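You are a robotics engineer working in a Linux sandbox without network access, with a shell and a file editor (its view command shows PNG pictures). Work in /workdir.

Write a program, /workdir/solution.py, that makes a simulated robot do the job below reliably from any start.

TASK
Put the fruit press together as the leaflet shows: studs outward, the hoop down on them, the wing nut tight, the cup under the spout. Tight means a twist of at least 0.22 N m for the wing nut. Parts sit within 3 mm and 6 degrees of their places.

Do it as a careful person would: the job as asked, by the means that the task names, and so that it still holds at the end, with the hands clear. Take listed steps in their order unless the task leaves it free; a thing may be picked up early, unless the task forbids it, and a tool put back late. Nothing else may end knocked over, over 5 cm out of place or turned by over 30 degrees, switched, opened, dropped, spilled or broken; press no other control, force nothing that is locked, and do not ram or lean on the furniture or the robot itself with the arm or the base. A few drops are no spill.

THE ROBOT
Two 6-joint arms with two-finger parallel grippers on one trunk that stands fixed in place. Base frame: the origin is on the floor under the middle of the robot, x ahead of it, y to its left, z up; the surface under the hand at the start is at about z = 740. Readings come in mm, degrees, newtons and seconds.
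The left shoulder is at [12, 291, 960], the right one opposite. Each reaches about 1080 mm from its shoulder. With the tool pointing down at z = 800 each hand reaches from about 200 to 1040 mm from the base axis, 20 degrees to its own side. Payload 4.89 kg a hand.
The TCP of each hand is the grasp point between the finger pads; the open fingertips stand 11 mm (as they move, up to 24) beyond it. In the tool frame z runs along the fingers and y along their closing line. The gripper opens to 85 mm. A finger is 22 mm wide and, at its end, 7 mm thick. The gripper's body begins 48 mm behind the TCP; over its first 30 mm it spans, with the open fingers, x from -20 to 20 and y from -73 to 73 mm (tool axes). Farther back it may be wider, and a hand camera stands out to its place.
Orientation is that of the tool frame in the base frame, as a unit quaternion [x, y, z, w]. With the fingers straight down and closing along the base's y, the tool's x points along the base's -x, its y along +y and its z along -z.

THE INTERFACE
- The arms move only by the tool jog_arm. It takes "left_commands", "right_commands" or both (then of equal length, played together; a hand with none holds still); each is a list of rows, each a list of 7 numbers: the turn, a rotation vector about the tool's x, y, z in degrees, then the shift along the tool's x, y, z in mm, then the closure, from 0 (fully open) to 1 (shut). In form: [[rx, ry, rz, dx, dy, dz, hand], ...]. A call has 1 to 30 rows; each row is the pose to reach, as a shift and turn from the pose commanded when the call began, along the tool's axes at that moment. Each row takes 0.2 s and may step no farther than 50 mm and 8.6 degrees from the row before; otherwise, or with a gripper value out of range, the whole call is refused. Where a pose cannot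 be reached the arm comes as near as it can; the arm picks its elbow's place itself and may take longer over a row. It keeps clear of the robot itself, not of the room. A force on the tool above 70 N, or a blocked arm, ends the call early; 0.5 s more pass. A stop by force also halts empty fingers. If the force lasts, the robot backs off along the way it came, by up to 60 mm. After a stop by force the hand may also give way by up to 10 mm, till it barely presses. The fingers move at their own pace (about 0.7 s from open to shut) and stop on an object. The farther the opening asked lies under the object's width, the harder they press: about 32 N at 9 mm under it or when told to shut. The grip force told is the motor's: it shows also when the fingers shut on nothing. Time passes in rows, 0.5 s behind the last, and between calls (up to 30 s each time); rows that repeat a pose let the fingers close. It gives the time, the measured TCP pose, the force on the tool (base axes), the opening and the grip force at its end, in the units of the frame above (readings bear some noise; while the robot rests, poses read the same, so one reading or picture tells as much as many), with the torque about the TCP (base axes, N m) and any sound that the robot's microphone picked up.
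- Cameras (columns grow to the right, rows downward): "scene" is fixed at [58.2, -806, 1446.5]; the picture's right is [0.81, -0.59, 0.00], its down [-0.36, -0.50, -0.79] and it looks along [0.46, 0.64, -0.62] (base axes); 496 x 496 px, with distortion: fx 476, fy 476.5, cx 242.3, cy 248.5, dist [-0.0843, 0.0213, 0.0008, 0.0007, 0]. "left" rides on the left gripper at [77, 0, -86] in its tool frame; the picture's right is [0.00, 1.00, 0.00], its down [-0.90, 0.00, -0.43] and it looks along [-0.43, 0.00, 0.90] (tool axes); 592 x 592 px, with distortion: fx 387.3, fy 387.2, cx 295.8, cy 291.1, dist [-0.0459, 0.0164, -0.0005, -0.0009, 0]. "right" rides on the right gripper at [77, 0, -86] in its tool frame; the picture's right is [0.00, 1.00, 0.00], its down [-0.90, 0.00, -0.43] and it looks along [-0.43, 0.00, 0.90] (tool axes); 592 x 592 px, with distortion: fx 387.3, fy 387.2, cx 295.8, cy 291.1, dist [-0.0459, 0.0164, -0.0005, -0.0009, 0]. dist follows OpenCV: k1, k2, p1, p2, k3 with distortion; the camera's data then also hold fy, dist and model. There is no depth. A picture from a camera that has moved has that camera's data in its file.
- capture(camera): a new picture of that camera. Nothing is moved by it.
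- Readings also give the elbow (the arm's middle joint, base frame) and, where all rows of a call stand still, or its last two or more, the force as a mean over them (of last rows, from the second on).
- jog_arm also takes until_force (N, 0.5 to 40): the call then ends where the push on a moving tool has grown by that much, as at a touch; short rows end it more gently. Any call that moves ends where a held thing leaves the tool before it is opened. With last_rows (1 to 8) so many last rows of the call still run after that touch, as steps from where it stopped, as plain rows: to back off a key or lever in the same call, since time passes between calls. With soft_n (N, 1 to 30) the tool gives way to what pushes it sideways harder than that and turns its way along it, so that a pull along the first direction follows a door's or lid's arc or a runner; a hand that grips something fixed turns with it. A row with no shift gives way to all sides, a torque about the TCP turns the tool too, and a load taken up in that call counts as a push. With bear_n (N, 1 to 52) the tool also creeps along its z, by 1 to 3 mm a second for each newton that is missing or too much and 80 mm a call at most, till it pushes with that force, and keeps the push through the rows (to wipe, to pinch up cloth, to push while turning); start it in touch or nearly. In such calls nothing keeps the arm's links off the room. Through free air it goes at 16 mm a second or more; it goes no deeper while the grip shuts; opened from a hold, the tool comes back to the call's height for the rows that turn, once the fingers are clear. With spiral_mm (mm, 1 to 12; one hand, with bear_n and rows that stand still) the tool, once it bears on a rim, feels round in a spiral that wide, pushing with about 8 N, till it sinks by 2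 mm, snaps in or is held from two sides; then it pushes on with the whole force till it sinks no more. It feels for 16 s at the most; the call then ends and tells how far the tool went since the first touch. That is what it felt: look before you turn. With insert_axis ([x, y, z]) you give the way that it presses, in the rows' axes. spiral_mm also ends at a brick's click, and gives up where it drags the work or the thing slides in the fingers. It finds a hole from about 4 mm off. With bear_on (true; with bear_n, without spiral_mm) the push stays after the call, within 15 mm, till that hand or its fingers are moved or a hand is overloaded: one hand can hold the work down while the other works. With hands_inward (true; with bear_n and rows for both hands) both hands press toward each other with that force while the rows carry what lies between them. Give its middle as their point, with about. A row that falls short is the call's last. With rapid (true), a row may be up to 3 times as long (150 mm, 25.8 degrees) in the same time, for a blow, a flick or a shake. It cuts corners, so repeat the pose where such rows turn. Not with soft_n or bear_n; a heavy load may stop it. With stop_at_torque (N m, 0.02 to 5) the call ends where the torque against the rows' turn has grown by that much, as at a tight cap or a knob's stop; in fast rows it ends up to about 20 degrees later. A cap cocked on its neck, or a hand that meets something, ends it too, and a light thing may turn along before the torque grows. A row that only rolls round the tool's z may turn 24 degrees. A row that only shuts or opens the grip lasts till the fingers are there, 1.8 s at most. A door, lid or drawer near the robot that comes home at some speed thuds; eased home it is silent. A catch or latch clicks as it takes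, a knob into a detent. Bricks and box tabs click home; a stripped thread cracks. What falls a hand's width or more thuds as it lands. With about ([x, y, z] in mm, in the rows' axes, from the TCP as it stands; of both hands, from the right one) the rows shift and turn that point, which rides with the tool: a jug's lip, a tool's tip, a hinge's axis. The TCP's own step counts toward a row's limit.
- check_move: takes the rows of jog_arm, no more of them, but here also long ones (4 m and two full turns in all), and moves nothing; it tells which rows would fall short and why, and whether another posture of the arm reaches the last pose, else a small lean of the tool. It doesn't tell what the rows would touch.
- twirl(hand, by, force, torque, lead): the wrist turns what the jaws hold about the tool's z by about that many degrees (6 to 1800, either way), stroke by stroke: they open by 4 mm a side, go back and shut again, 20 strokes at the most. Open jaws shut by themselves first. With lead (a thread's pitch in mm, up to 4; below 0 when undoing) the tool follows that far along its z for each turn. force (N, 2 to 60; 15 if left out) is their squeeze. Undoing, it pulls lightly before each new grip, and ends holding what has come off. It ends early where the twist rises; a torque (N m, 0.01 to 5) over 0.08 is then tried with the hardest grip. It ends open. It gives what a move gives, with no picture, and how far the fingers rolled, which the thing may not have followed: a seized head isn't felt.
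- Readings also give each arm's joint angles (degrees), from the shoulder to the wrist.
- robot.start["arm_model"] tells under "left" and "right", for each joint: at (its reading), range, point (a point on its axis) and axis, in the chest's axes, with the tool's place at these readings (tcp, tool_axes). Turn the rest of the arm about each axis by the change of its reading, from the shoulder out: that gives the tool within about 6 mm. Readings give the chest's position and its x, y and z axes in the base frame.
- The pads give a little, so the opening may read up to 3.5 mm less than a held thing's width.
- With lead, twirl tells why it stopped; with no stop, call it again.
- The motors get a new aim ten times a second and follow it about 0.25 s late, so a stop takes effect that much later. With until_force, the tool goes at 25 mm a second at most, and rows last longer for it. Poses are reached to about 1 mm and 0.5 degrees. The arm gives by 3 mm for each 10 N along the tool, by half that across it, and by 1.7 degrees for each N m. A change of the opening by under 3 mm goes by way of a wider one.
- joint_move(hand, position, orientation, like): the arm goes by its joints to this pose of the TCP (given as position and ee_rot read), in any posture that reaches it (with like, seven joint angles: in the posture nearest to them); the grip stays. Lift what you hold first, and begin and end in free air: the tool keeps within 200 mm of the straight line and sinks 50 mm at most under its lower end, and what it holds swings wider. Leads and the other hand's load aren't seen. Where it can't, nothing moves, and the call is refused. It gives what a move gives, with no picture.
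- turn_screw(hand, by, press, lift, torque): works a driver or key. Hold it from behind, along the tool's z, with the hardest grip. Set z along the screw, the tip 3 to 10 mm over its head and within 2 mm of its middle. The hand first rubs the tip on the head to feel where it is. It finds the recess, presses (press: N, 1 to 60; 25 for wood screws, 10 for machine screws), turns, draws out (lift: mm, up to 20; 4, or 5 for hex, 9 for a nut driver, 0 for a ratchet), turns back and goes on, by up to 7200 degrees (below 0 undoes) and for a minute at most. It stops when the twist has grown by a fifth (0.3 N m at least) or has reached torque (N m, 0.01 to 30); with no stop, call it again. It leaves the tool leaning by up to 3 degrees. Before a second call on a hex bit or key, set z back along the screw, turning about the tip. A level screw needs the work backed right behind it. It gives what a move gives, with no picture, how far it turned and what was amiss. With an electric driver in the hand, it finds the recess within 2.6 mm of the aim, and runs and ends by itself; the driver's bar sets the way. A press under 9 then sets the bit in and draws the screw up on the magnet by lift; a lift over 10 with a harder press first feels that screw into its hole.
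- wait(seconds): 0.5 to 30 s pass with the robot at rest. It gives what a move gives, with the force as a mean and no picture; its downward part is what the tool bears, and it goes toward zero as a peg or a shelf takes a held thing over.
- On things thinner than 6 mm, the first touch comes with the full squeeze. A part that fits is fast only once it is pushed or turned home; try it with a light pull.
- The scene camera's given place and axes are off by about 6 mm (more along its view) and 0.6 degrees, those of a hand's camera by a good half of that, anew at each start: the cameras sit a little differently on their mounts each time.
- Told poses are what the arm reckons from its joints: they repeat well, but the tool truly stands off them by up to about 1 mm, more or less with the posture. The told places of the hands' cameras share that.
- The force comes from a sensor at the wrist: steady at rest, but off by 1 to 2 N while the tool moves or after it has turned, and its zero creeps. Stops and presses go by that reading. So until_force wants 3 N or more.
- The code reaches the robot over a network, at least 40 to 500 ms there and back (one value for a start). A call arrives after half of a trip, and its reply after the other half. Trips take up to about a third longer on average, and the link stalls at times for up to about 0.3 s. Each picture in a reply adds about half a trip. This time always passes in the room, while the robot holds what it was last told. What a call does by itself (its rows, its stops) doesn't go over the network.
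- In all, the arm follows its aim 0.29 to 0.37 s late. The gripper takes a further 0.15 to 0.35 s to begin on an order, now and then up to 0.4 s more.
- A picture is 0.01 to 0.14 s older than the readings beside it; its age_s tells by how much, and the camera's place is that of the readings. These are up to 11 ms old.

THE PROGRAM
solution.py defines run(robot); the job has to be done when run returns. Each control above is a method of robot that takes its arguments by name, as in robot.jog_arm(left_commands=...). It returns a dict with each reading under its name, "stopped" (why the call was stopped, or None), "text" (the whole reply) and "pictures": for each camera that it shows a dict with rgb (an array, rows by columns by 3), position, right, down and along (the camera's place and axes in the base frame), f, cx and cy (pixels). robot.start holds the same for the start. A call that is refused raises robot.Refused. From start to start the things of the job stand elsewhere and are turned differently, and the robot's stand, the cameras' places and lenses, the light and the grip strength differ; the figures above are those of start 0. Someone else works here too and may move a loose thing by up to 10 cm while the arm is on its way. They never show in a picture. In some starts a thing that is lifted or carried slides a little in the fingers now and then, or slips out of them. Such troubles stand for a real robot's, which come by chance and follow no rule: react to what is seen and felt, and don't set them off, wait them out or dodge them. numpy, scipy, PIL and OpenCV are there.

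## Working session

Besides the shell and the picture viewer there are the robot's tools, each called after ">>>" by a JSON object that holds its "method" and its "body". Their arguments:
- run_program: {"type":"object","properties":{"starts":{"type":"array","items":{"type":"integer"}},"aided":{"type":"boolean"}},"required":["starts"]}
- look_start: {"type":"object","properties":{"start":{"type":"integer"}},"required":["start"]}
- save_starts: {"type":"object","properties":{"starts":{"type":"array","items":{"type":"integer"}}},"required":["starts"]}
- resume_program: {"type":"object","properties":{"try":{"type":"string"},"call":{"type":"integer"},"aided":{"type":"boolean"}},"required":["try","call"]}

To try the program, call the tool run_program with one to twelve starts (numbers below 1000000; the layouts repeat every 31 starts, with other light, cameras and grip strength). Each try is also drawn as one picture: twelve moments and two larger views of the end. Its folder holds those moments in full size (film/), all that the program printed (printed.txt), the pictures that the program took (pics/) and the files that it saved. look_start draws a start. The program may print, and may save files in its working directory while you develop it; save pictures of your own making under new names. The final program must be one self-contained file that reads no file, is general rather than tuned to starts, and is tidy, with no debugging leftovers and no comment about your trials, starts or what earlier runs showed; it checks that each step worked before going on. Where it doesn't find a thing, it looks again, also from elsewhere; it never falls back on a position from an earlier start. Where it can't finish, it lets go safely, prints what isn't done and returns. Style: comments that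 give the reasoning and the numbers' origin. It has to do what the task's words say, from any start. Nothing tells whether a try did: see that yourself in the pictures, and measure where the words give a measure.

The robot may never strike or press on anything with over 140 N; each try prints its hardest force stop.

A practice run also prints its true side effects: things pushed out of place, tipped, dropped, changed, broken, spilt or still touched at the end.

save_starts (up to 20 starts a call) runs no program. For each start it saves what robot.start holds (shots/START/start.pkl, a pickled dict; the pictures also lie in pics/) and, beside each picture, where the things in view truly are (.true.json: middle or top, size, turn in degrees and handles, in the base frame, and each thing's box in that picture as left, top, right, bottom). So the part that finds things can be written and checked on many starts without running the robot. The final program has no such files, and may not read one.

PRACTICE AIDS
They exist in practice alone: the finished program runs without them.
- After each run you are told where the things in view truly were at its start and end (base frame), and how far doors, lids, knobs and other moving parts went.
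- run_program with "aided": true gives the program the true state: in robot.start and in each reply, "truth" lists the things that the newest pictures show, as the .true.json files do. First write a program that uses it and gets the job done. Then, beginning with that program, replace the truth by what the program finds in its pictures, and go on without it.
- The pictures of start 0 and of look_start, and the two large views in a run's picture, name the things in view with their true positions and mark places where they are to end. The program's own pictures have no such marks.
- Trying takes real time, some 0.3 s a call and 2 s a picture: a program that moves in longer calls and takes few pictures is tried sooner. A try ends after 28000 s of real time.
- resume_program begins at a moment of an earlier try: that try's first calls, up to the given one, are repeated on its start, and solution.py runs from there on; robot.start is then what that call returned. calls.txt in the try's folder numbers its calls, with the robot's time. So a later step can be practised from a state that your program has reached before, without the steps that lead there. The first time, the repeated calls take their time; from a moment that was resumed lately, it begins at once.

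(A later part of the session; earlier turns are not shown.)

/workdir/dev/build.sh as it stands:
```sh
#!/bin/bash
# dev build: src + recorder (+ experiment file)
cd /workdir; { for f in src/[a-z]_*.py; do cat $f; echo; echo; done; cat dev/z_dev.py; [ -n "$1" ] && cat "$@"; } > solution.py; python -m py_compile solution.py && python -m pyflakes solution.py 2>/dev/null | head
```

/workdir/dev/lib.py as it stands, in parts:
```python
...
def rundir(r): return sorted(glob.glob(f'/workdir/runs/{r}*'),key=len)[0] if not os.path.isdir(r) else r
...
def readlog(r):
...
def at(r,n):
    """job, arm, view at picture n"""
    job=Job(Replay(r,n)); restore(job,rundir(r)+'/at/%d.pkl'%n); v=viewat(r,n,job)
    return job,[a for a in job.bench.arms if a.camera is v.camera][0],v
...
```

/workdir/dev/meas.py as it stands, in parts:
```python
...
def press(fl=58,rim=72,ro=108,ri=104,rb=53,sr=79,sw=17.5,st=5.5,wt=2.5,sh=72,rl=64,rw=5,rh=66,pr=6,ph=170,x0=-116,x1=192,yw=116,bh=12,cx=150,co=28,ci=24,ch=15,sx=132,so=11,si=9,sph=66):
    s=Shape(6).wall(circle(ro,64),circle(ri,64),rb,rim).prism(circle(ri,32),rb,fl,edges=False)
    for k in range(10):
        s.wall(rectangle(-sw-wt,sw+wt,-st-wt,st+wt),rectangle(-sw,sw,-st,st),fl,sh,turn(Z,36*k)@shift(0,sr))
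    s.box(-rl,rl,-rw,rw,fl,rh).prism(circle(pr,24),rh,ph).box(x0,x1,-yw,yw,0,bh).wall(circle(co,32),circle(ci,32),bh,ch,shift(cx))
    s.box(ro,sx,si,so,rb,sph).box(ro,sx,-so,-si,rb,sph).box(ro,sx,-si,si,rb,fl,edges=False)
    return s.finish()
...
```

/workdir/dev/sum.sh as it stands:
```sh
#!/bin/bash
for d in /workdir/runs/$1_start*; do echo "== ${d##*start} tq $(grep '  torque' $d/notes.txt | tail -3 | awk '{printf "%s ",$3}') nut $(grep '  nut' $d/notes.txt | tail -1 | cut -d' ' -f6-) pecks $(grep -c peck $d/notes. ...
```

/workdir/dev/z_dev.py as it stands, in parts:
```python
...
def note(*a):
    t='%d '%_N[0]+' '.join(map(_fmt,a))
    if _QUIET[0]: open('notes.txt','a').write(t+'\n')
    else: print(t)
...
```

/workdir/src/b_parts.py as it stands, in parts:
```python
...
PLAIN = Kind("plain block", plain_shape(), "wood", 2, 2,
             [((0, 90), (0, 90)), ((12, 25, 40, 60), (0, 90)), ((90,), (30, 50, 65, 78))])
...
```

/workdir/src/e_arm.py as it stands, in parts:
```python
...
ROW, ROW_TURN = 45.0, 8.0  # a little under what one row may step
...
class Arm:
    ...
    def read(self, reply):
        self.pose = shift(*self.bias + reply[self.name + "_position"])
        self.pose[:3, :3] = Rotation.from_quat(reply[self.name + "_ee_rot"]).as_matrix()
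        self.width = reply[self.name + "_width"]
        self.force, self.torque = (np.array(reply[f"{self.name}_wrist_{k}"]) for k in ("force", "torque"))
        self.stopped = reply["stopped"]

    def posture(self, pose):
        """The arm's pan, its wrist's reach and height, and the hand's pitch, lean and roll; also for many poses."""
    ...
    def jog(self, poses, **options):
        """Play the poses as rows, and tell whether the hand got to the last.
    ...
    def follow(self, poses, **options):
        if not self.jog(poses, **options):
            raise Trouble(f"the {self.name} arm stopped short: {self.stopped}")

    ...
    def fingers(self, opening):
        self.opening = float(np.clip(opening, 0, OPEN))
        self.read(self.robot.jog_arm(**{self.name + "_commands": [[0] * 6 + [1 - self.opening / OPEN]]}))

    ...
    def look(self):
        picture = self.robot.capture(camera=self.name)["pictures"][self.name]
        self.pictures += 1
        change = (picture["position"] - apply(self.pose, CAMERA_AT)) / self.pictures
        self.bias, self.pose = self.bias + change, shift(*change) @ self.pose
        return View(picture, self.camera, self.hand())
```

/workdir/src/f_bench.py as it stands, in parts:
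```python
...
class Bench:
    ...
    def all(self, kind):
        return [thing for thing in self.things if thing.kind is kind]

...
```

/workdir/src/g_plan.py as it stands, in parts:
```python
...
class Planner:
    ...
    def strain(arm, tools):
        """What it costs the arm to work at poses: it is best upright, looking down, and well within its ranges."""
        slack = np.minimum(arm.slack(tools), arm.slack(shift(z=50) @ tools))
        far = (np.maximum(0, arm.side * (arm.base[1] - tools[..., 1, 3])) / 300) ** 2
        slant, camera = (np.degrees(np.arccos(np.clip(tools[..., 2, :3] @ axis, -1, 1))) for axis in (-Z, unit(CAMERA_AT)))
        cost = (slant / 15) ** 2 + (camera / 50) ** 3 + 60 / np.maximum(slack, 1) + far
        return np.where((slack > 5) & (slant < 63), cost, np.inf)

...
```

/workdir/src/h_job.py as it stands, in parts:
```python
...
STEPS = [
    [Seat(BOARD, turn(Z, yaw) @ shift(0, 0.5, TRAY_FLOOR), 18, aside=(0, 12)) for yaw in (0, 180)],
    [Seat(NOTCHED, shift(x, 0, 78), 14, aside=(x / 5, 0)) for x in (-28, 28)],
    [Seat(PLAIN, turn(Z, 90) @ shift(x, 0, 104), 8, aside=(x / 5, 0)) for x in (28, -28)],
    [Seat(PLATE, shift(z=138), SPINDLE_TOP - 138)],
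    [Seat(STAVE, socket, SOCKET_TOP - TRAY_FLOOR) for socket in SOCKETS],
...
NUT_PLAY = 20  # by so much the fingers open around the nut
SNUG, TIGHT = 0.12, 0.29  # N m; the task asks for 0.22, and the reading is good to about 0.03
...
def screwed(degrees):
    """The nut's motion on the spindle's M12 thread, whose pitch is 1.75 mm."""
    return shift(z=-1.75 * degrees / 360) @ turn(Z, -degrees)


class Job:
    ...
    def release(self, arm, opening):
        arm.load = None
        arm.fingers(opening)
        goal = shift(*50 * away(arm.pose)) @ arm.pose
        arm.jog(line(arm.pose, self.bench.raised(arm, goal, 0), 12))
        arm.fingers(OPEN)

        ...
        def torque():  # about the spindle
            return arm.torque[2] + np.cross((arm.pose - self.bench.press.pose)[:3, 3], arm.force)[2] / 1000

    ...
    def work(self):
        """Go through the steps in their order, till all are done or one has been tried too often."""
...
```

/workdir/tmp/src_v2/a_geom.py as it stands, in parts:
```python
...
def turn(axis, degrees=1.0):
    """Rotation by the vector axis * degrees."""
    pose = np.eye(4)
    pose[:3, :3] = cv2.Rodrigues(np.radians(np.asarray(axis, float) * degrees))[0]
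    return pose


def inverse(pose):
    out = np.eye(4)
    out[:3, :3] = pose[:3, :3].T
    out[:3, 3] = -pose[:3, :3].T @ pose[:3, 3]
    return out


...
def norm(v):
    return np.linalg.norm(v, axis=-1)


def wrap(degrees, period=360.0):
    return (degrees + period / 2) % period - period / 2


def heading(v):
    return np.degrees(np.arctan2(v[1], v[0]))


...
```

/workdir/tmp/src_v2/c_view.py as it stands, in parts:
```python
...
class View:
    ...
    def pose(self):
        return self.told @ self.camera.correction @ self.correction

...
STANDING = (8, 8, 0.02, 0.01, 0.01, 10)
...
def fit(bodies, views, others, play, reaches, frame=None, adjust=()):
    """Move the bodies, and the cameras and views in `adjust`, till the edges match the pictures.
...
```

```bash
cd /workdir; cat > tmp/t.py <<'E'
exec(open('/workdir/dev/lib.py').read())
L=readlog('028_start174')
for n in list(range(553,560))+list(range(561,627,4)):
    r=L[n][2]
    if 'left_position' in r: print(n,round(r['clock']),r['left_position'][2],np.round(r['left_wrist_force']),r['left_wrist_torque'][2],r['left_width'],r['left_joint angles'][-1])
for s in (156,159,160,164,166,169,170):
  r='028_start%d'%s; L=readlog(r); ns=[int(l.split()[0]) for l in open(rundir(r)+'/notes.txt') if '  nut' in l]; print(s)
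  for n in ns[:1]+ns[-3:]:
        job,arm,v=at(r,n); b=job.bench; o=[]
        for t in b.all(PLAIN):
            g=b.press.pose@t.seat.pose; p=t.pose; fit([t],[v],b.things,STANDING,(8,4,3)); d=inverse(g)@t.pose; o+=[d[0,3],d[1,3],wrap(heading(d[:,0]),180)]
        print('  ',round(L[n-1][2]['clock']),np.round(o,1),end='')
  print()
E
python tmp/t.py
```

```text
553 1166 977.8 [-19.   3.   1.] 0.17 45.2 169.6
554 1168 956.7 [-19.   3.   2.] 0.15 45.2 169.6
555 1170 928.5 [0. 0. 0.] 0.01 45.2 169.6
556 1172 928.8 [1. 1. 0.] 0.04 23.2 169.6
557 1177 928.3 [ 4. -1.  0.] -0.07 23.2 85.3
558 1182 928.0 [ 1. -1. -1.] -0.04 23.2 9.3
559 1185 928.0 [ 1. -0. -0.] -0.08 23.2 -18.4
561 1187 928.0 [ 2. -1. -0.] 0.08 23.2 -20.7
565 1191 927.9 [ 3. -0. -0.] 0.13 23.2 -26.1
569 1196 927.8 [ 4. -1. -1.] 0.14 23.2 -31.6
573 1200 927.8 [ 4. -1. -0.] 0.22 23.2 -37.1
577 1205 927.7 [ 4. -1. -1.] 0.35 23.2 -42.6
581 1210 927.5 [ 5. -1. -0.] 0.11 44.1 -47.4
589 1225 956.4 [-9.  2.  1.] 0.02 45.2 154.1
593 1231 927.6 [0. 1. 2.] 0.06 24.9 150.3
597 1236 927.6 [0. 0. 1.] 0.0 24.4 144.3
601 1240 927.6 [1. 0. 0.] -0.12 24.1 138.1
605 1245 927.6 [ 2. -0.  0.] 0.06 23.2 132.2
609 1249 927.5 [ 1. -0.  1.] 0.16 23.5 126.5
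613 1254 927.4 [ 3. -1. -0.] 0.15 24.1 120.6
617 1258 927.3 [ 2. -0.  0.] 0.18 24.4 114.6
621 1263 927.2 [ 6. -1. -0.] 0.11 24.9 108.6
625 1268 927.4 [-2.  1.  2.] 0.46 24.9 102.8
156
   1348 [-1.7 -0.4  0.7 -1.8 -1.1  1.1]   1562 [-0.8  0.1  1.3 -1.  -0.9  1.5]   1614 [-0.9  0.1  1.5 -1.1 -1.1  1.8]   1687 [ 0.2 -0.9  1.6  0.  -2.2  1.8]
159
   869 [ 0.1 -0.9 -0.   0.4 -1.7 -0.6]   1051 [ 0.1 -0.7  0.4  0.5 -1.8 -0.2]   1098 [ 0.  -0.3  0.5  0.3 -1.6 -0. ]   1160 [ 0.4 -0.2  1.5  1.  -2.5  1.3]
160
   1157 [-0.6 -0.4  0.6 -1.1 -0.4  0.8]   1363 [ 0.1 -0.   1.3 -0.8 -0.5  1.3]   1400 [-0.2 -0.3  1.5 -0.9 -1.   1.4]   1447 [ 0.2 -0.1  1.6 -0.4 -0.8  1.6]
164
   1058 [-0.  -0.9  0.9 -0.1  0.8  0.7]   1361 [ 0.8 -1.4  1.9  0.4  1.1  1.5]   1453 [ 0.  -2.2  2.1 -0.   0.7  1.8]   1515 [ 0.4 -1.2  3.1  0.1  1.9  3.6]
166
   979 [0.7 0.2 0.8 0.5 0.9 0.7]   1200 [0.8 0.1 1.3 0.6 1.1 1.2]   1237 [0.5 0.1 1.5 0.4 1.3 1.4]   1298 [ 0.3 -1.   3.5  0.1  0.9  2.5]
169
   819 [ 0.6 -0.4  0.4  0.1  0.1  0.5]   996 [ 0.6 -0.8  0.8  0.1  0.   0.9]   1041 [ 0.1 -0.3  1.  -0.3  0.7  1.1]   1106 [ 0.9 -1.4  2.   0.6  0.5  2.2]
170
   910 [-0.1 -0.8  0.3  0.6 -0.1  0.3]   1211 [ 0.1 -0.8  1.3  0.9  0.7  1.5]   1300 [ 0.1 -0.5  0.6  0.8  0.4  0.5]   1382 [-0.9  0.6 -1.3 -1.5 -0.9  0.9]
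```

```bash
cd /workdir; cat > dev/x8.py <<'E'
def experiment(robot):
    import math
    job=Job(robot); b=job.bench; del STEPS[4:6]; del STEPS[-1]
    mode=0 if robot.start['truth'] and [t for t in robot.start['truth'] if t['name']=='press base'][0]['centre'][0]>795 else 1
    def shot(arm,tag):
        f,t=arm.force,arm.torque[2]; v=arm.look(); o=[]
        for p in b.all(PLAIN):
            g=b.press.pose@p.seat.pose; fit([p],[v],b.things,STANDING,(6,4,3)); d=inverse(g)@p.pose; o+=[d[1,3],wrap(heading(d[:,0]),180)]
        T={t['name'][:5]:(t['yaw'],t['centre'][2]) for t in robot.last.get('truth',[]) if 'nut' in t['name'] or 'plate' in t['name']}
        note('@',tag,'roll',arm.posture(arm.pose)[5],'tq',t,'w',arm.width,np.array(o),list(T.values()))
    def twist(arm,nut,frame,rows):
        pose=arm.pose@inverse(frame); end=inverse(b.press.pose@nut.seat.pose)@pose@screwed(rows*ROW_TURN); start=arm.torque[2]
        if end[2,3]>1.2: return Job.twist(job,arm,nut,frame,rows)
        shot(arm,'grip'); n=4 if mode else 2
        turns=[pose@screwed(k*ROW_TURN/n)@frame for k in range(1,n*rows+1)]
        if not arm.jog(turns,stop_at_torque=SNUG):
            shot(arm,'stop')
            for k in range(45):
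                step=arm.pose@inverse(frame)@turn(Z,-1.5)@frame
                if arm.torque[2]-start>TIGHT+.05 or job.planner.strain(arm,step)==np.inf: break
                arm.follow([step])
                if k%4==3: shot(arm,'step')
        shot(arm,'end'); held,nut.pose=arm.torque[2],arm.pose@inverse(frame)
        arm.fingers(arm.width+NUT_PLAY); job.torque=held-arm.torque[2]; shot(arm,'open %.2f'%job.torque); job.release(arm,arm.opening)
    job.twist=twist; job.work()
    arm=min(b.arms,key=lambda a:norm(a.pose[:3,3]-b.press.centre)); shot(arm,'done'); note([t for t in robot.last['truth'] if 'nut' in t['name']]); robot.wait(seconds=30); shot(arm,'wait')
E
dev/build.sh dev/x8.py; python - <<'E'
import pickle,glob
for f in sorted(glob.glob('/workdir/runs/00*/log.pkl'))[:0]: pass
d=pickle.load(open('/workdir/shots/1/start.pkl','rb')); print([k for k in d if 'tru' in k])
E
grep -l truth dev/*.py; grep -h "truth" dev/e[1-5].py dev/x[1-6].py | head -3 | cut -c1-200
```

```text
[]
dev/e1.py
dev/e4.py
dev/lib.py
dev/x8.py
    print(robot.start.get('truth'))
    print(r['text']); print(r.get('truth'))
        print(r.get('truth'))
```

```bash
cd /workdir; grep -l "centre" runs/*/printed.txt | head -2; grep -h "centre" runs/*/printed.txt | head -1 | cut -c1-250; grep -ho "{'name': 'wing[^}]*}" runs/*/printed.txt | head -1; python - <<'E'
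s=open('dev/x8.py').read()
s=s.replace("    import math\n","    def TR(r):\n        t=r.get('truth') or []\n        return t.get('things',[]) if isinstance(t,dict) else t\n").replace("robot.start['truth'] and ","").replace("robot.start['truth']","TR(robot.start)").replace("robot.last.get('truth',[])","TR(robot.last)").replace("robot.last['truth']","TR(robot.last)")
open('dev/x8.py','w').write(s)
E
dev/build.sh dev/x8.py; python - <<'E'
import json,glob
print([(s,[int(t['centre'][0]) for t in json.load(open(glob.glob(f'/workdir/shots/{s}/**/*scene.true.json',recursive=True)[0]))['things'] if t['name']=='press base'][0]) for s in range(31)])
E
```

```text
runs/004_start0/printed.txt
[{'name': 'press base', 'centre': [593.0, -76.0, 825.0], 'size': [308.0, 232.0, 170.0], 'yaw': -87.0, 'tilt': 0, 'foot_top_z': [740.0, 910.0]}, {'name': 'basket stave', 'centre': [357.0, 451.0, 789.0], 'size': [32.0, 16.0, 98.0], 'yaw': -99.0, 'tilt'
[(0, 593), (1, 765), (2, 613), (3, 794), (4, 789), (5, 654), (6, 911), (7, 770), (8, 820), (9, 580), (10, 593), (11, 604), (12, 569), (13, 730), (14, 800), (15, 745), (16, 861), (17, 610), (18, 520), (19, 736), (20, 520), (21, 626), (22, 586), (23, 770), (24, 720), (25, 770), (26, 470), (27, 751), (28, 790), (29, 719), (30, 781)]
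```

>>> {"method": "run_program", "body": {"starts": [14,16,17,22], "aided": true}}

```text
start 14: the program ran to its end; ended at 770 s after 367 calls; force stops 0; side effects: none; picture: runs/029_start14/film.png
truly, at the start (base frame, mm): press base middle [800.0, 28.0, 825.0], turned -85.0 degrees; basket stave middle [517.0, 355.0, 789.0], turned -145.0 degrees; basket stave middle [577.0, 579.0, 789.0], turned 113.0 degrees; basket stave middle [853.0, 506.0, 789.0], turned -115.0 degrees; basket stave middle [531.0, 298.0, 789.0], turned -22.0 degrees; basket stave middle [548.0, 214.0, 789.0], turned 7.0 degrees; basket stave middle [713.0, 232.0, 789.0], turned -94.0 degrees; basket stave middle [645.0, 582.0, 789.0], turned -37.0 degrees; basket stave middle [801.0, 239.0, 789.0], turned 106.0 degrees; basket stave middle [799.0, 533.0, 789.0], turned -43.0 degrees; basket stave middle [526.0, 463.0, 789.0], turned -67.0 degrees; iron hoop middle [795.0, 365.0, 748.0], turned -90.0 degrees; half round board middle [566.0, -204.0, 754.0], turned -85.0 degrees; notched block middle [928.0, -263.0, 757.0], turned 13.0 degrees; plain block middle [743.0, -200.0, 757.0], turned -66.0 degrees; half round board middle [637.0, -377.0, 754.0], turned 5.0 degrees
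truly, at the end (base frame, mm): press base middle [800.0, 28.0, 825.0], turned -85.0 degrees; basket stave middle [517.0, 355.0, 789.0], turned -145.0 degrees; basket stave middle [577.0, 579.0, 789.0], turned 113.0 degrees; basket stave middle [853.0, 506.0, 789.0], turned -115.0 degrees; basket stave middle [531.0, 298.0, 789.0], turned -22.0 degrees; basket stave middle [548.0, 214.0, 789.0], turned 7.0 degrees; basket stave middle [713.0, 232.0, 789.0], turned -94.0 degrees; basket stave middle [645.0, 582.0, 789.0], turned -37.0 degrees; basket stave middle [801.0, 239.0, 789.0], turned 106.0 degrees; basket stave middle [799.0, 533.0, 789.0], turned -43.0 degrees; basket stave middle [526.0, 463.0, 789.0], turned -67.0 degrees; iron hoop middle [795.0, 365.0, 748.0], turned -90.0 degrees; half round board middle [836.0, 68.0, 818.0], turned -85.0 degrees; notched block middle [794.0, 91.0, 835.0], turned -85.0 degrees; plain block middle [770.0, 60.0, 861.0], turned 6.0 degrees; half round board middle [759.0, 60.0, 818.0], turned 95.0 degrees

start 16: the program ran to its end; ended at 894 s after 425 calls; force stops 0; side effects: none; picture: runs/029_start16/film.png
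truly, at the start (base frame, mm): press base middle [861.0, 155.0, 825.0], turned -89.0 degrees; basket stave middle [814.0, 500.0, 789.0], turned -133.0 degrees; basket stave middle [711.0, 679.0, 789.0], turned -161.0 degrees; basket stave middle [816.0, 646.0, 789.0], turned -123.0 degrees; basket stave middle [681.0, 194.0, 789.0], turned 76.0 degrees; basket stave middle [821.0, 554.0, 789.0], turned 3.0 degrees; basket stave middle [645.0, 628.0, 789.0], turned -135.0 degrees; basket stave middle [632.0, 471.0, 789.0], turned 17.0 degrees; basket stave middle [635.0, 389.0, 789.0], turned -140.0 degrees; basket stave middle [926.0, 385.0, 789.0], turned -31.0 degrees; basket stave middle [712.0, 476.0, 799.0], turned -110.0 degrees; iron hoop middle [992.0, 537.0, 748.0], turned -10.0 degrees; half round board middle [711.0, -276.0, 754.0], turned 175.0 degrees; notched block middle [999.0, -129.0, 757.0], turned -152.0 degrees; plain block middle [800.0, -50.0, 757.0], turned -112.0 degrees; half round board middle [1009.0, -304.0, 754.0], turned -4.0 degrees
truly, at the end (base frame, mm): press base middle [861.0, 155.0, 825.0], turned -89.0 degrees; basket stave middle [814.0, 500.0, 789.0], turned -133.0 degrees; basket stave middle [711.0, 679.0, 789.0], turned -161.0 degrees; basket stave middle [816.0, 646.0, 789.0], turned -123.0 degrees; basket stave middle [681.0, 194.0, 789.0], turned 76.0 degrees; basket stave middle [821.0, 554.0, 789.0], turned 3.0 degrees; basket stave middle [645.0, 628.0, 789.0], turned -135.0 degrees; basket stave middle [632.0, 471.0, 789.0], turned 17.0 degrees; basket stave middle [635.0, 389.0, 789.0], turned -140.0 degrees; basket stave middle [926.0, 385.0, 789.0], turned -31.0 degrees; basket stave middle [712.0, 476.0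, 799.0], turned -110.0 degrees; iron hoop middle [992.0, 537.0, 748.0], turned -10.0 degrees; half round board middle [899.0, 191.0, 818.0], turned -89.0 degrees; notched block middle [860.0, 218.0, 835.0], turned -89.0 degrees; plain block middle [888.0, 192.0, 861.0], turned -178.0 degrees; half round board middle [823.0, 189.0, 818.0], turned 91.0 degrees
Trying again: the right arm stopped short: stopped in row 3 (right hand): the held thing left the tool; the commanded pose is now the measured one.

start 17: the program ran to its end; ended at 805 s after 371 calls; force stops 0; side effects: none; picture: runs/029_start17/film.png
truly, at the start (base frame, mm): press base middle [610.0, 44.0, 825.0], turned -91.0 degrees; basket stave middle [416.0, 605.0, 789.0], turned -133.0 degrees; basket stave middle [614.0, 266.0, 789.0], turned 64.0 degrees; basket stave middle [328.0, 380.0, 789.0], turned -59.0 degrees; basket stave middle [549.0, 262.0, 789.0], turned -144.0 degrees; basket stave middle [343.0, 237.0, 789.0], turned -146.0 degrees; basket stave middle [486.0, 404.0, 789.0], turned -110.0 degrees; basket stave middle [487.0, 349.0, 789.0], turned -71.0 degrees; basket stave middle [330.0, 303.0, 789.0], turned -40.0 degrees; basket stave middle [716.0, 277.0, 789.0], turned -88.0 degrees; basket stave middle [497.0, 547.0, 789.0], turned 79.0 degrees; iron hoop middle [651.0, 451.0, 748.0], turned 129.0 degrees; half round board middle [351.0, -398.0, 754.0], turned 69.0 degrees; notched block middle [624.0, -460.0, 757.0], turned 131.0 degrees; plain block middle [568.0, -185.0, 757.0], turned -155.0 degrees; half round board middle [459.0, -218.0, 754.0], turned -75.0 degrees
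truly, at the end (base frame, mm): press base middle [610.0, 44.0, 825.0], turned -91.0 degrees; basket stave middle [416.0, 605.0, 789.0], turned -133.0 degrees; basket stave middle [614.0, 266.0, 789.0], turned 64.0 degrees; basket stave middle [328.0, 380.0, 789.0], turned -59.0 degrees; basket stave middle [549.0, 262.0, 789.0], turned -144.0 degrees; basket stave middle [343.0, 237.0, 789.0], turned -146.0 degrees; basket stave middle [486.0, 404.0, 789.0], turned -110.0 degrees; basket stave middle [487.0, 349.0, 789.0], turned -71.0 degrees; basket stave middle [330.0, 303.0, 789.0], turned -40.0 degrees; basket stave middle [716.0, 277.0, 789.0], turned -88.0 degrees; basket stave middle [497.0, 547.0, 789.0], turned 79.0 degrees; iron hoop middle [651.0, 451.0, 748.0], turned 129.0 degrees; half round board middle [572.0, 80.0, 818.0], turned 89.0 degrees; notched block middle [610.0, 108.0, 835.0], turned 89.0 degrees; plain block middle [583.0, 80.0, 861.0], turned -180.0 degrees; half round board middle [651.0, 80.0, 818.0], turned -91.0 degrees
Trying again: the fingers missed the half-round board.

start 22: the program ran to its end; ended at 779 s after 350 calls; force stops 0; side effects: none; picture: runs/029_start22/film.png
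truly, at the start (base frame, mm): press base middle [586.0, 49.0, 825.0], turned -91.0 degrees; basket stave middle [338.0, 389.0, 789.0], turned 105.0 degrees; basket stave middle [402.0, 196.0, 789.0], turned 151.0 degrees; basket stave middle [340.0, 248.0, 789.0], turned -97.0 degrees; basket stave middle [654.0, 238.0, 789.0], turned -41.0 degrees; basket stave middle [359.0, 13.0, 789.0], turned -61.0 degrees; basket stave middle [328.0, 480.0, 789.0], turned -35.0 degrees; basket stave middle [514.0, 505.0, 789.0], turned 154.0 degrees; basket stave middle [503.0, 558.0, 789.0], turned 40.0 degrees; basket stave middle [451.0, 521.0, 789.0], turned -26.0 degrees; basket stave middle [340.0, 325.0, 789.0], turned 107.0 degrees; iron hoop middle [595.0, 365.0, 748.0], turned -90.0 degrees; half round board middle [369.0, -238.0, 754.0], turned -86.0 degrees; notched block middle [679.0, -204.0, 757.0], turned -69.0 degrees; plain block middle [678.0, -285.0, 757.0], turned 107.0 degrees; half round board middle [538.0, -281.0, 754.0], turned -87.0 degrees
truly, at the end (base frame, mm): press base middle [586.0, 49.0, 825.0], turned -91.0 degrees; basket stave middle [338.0, 389.0, 789.0], turned 105.0 degrees; basket stave middle [402.0, 196.0, 789.0], turned 151.0 degrees; basket stave middle [340.0, 248.0, 789.0], turned -97.0 degrees; basket stave middle [654.0, 238.0, 789.0], turned -41.0 degrees; basket stave middle [359.0, 13.0, 789.0], turned -61.0 degrees; basket stave middle [328.0, 480.0, 789.0], turned -35.0 degrees; basket stave middle [514.0, 505.0, 789.0], turned 154.0 degrees; basket stave middle [503.0, 558.0, 789.0], turned 40.0 degrees; basket stave middle [451.0, 521.0, 789.0], turned -26.0 degrees; basket stave middle [340.0, 325.0, 789.0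], turned 107.0 degrees; iron hoop middle [595.0, 365.0, 748.0], turned -90.0 degrees; half round board middle [548.0, 85.0, 818.0], turned 90.0 degrees; notched block middle [587.0, 57.0, 835.0], turned -90.0 degrees; plain block middle [558.0, 85.0, 861.0], turned -179.0 degrees; half round board middle [626.0, 85.0, 818.0], turned -90.0 degrees
```

```bash
cd /workdir; for s in 14 16 17 22; do echo == $s; grep -E " @ |EXC|nut'" runs/029_start$s/notes.txt | sed 's/ @//; s/\.0,/,/g; s/\.0)/)/g' | cut -c1-200 | tail -32; done
```

```text
== 14
305 grip roll 17.09 tq -0.04 w 24.70 [-0.8 0.6 1.1 0.8] []
309 end roll -167.06 tq 0.04 w 24.70 [-0.8 0.5 1.1 0.7] []
311 open 0.03 roll -167.06 tq 0.01 w 45.10 [-0.8 0.2 1 0.7] []
323 grip roll 168.25 tq -0.01 w 23.30 [-1.1 0.3 0.9 0.6] []
325 stop roll 99.91 tq -0.06 w 23.30 [-0.8 0.6 1.1 0.9] []
330 step roll 94.41 tq 0.12 w 23.30 [-0.9 0.6 1 0.6] []
335 step roll 88.48 tq 0.15 w 23.30 [-0.7 0.6 1 0.7] []
340 step roll 82.34 tq 0.17 w 23.30 [-0.9 0.5 0.8 1.1] []
345 step roll 76.52 tq 0.17 w 23.30 [-1 0.4 0.7 1] []
350 step roll 70.70 tq 0.27 w 23.30 [-0.8 0.6 1.1 1.1] []
355 step roll 64.62 tq 0.31 w 23.30 [-1.1 0.7 1 1.2] []
358 end roll 61.61 tq 0.33 w 23.30 [-0.8 0.7 1.3 1.2] []
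360 open 0.30 roll 60.99 tq 0.03 w 43.70 [-0.7 0.8 1.4 1.3] []
365 done roll 61.01 tq 0.02 w 85.20 [-0.8 0.8 1.1 1.1] []
367 wait roll 61.01 tq 0.02 w 85.20 [-0.8 0.8 1.1 1.1] []
== 16
358 grip roll 168.31 tq 0.01 w 23.20 [-0.9 1 0.6 0.2] []
364 end roll -167.79 tq 0.04 w 23.20 [-1.3 1 0.6 0.4] []
366 open 0.02 roll -167.90 tq 0.02 w 43.50 [-1.3 1 0.6 0.4] []
377 grip roll 34.55 tq -0.01 w 24.90 [-0.8 1.2 1 0.8] []
380 stop roll -73.79 tq -0.22 w 23.20 [-1.1 1.1 1.1 0.5] []
385 step roll -78.99 tq 0.08 w 23.20 [-1.3 1.2 0.9 0.8] []
390 step roll -84.89 tq 0.17 w 23.20 [-1.3 1.1 0.9 1.2] []
395 step roll -90.49 tq 0.26 w 23.20 [-1 1.4 1.2 1.4] []
400 step roll -96.72 tq 0.23 w 23.60 [-1.3 1.5 1 1.6] []
405 step roll -102.70 tq 0.15 w 24.30 [-1.1 1.5 1.1 1.7] []
410 step roll -108.54 tq 0.16 w 24.90 [-1.5 1.8 0.7 1.8] []
415 step roll -114.45 tq 0.33 w 24.90 [-1.1 1.9 0.9 1.3] []
416 end roll -114.44 tq 0.33 w 24.90 [-1.2 1.9 0.8 1.4] []
418 open 0.36 roll -114.84 tq -0.03 w 45.20 [-1.4 2 1 1.7] []
423 done roll -114.88 tq -0.05 w 85.10 [-1.3 2 0.9 1.6] []
425 wait roll -114.88 tq -0.05 w 85.10 [-1.4 2 0.9 1.6] []
== 17
290 grip roll 166.79 tq 0.00 w 23.20 [-0.2 -0.1 -0.2 0.3] []
300 end roll -169.04 tq 0.04 w 23.20 [-0.2 0.6 0 0.7] []
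302 open 0.02 roll -169.04 tq 0.02 w 43.60 [0 0.2 0 0.7] []
313 grip roll 33.75 tq -0.03 w 24.80 [-0.4 1.2 0.4 0.2] []
319 end roll -166.24 tq 0.01 w 24.80 [-0.5 0.9 0 0.9] []
321 open 0.01 roll -166.16 tq 0.00 w 45.20 [-0.3 0.5 -0.1 0.9] []
333 grip roll 168.64 tq -0.04 w 23.20 [0.1 0.4 0.6 0.9] []
335 stop roll 133.87 tq -0.13 w 23.20 [0 1 1.4 1] []
340 step roll 128.44 tq 0.15 w 23.20 [0.1 1 0.6 0.9] []
345 step roll 122.58 tq 0.10 w 23.20 [0 0.9 0.6 0.9] []
350 step roll 116.70 tq 0.15 w 23.20 [0.1 0.7 0.8 1.1] []
355 step roll 110.55 tq 0.23 w 23.20 [0.1 1.3 0.9 1.3] []
360 step roll 104.81 tq 0.16 w 23.20 [0.1 1.5 1 1.6] []
362 end roll 103.42 tq 0.32 w 23.20 [0.2 1.6 1.2 1.6] []
364 open 0.32 roll 102.77 tq 0.00 w 43.60 [-0.1 1.9 0.9 2.5] []
369 done roll 102.75 tq -0.03 w 85.20 [-0.3 1.8 0.7 2.1] []
371 wait roll 102.75 tq -0.03 w 85.20 [-0.3 1.8 0.7 2.1] []
== 22
277 grip roll 36.45 tq -0.01 w 24.70 [0.2 -0.7 0.1 0.8] []
283 end roll -163.95 tq -0.01 w 24.70 [-0.4 0.6 -0.5 0.9] []
285 open 0.01 roll -164.07 tq -0.02 w 45.20 [-0.4 0.5 -0.4 0.6] []
296 grip roll 17.29 tq 0.02 w 24.70 [0.1 0.1 0.2 0.6] []
302 end roll -166.73 tq 0.04 w 24.70 [-0.3 0.8 -0.6 1.1] []
304 open 0.05 roll -166.58 tq -0.01 w 45.20 [0 0.7 0 0.6] []
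316 grip roll 169.35 tq 0.02 w 23.10 [-0.3 0.6 -0.5 0.9] []
322 stop roll -5.59 tq -0.08 w 23.10 [-0.4 0.1 -0.5 1.4] []
327 step roll -11.15 tq 0.19 w 23.10 [-0.2 0.3 -0.2 1.5] []
332 step roll -17.27 tq 0.22 w 23.10 [-0.2 0.2 -0.3 1.5] []
337 step roll -22.95 tq 0.30 w 23.10 [0 0.2 -0.4 1.6] []
341 end roll -27.57 tq 0.42 w 23.10 [0.5 0.3 -0.2 1.6] []
343 open 0.42 roll -28.04 tq 0.00 w 43.70 [0.5 0.4 -0.3 1.7] []
348 done roll -28.04 tq 0.00 w 84.80 [0.2 0.7 -0.6 1.7] []
350 wait roll -28.04 tq 0.00 w 84.80 [0.2 0.7 -0.6 1.7] []
```

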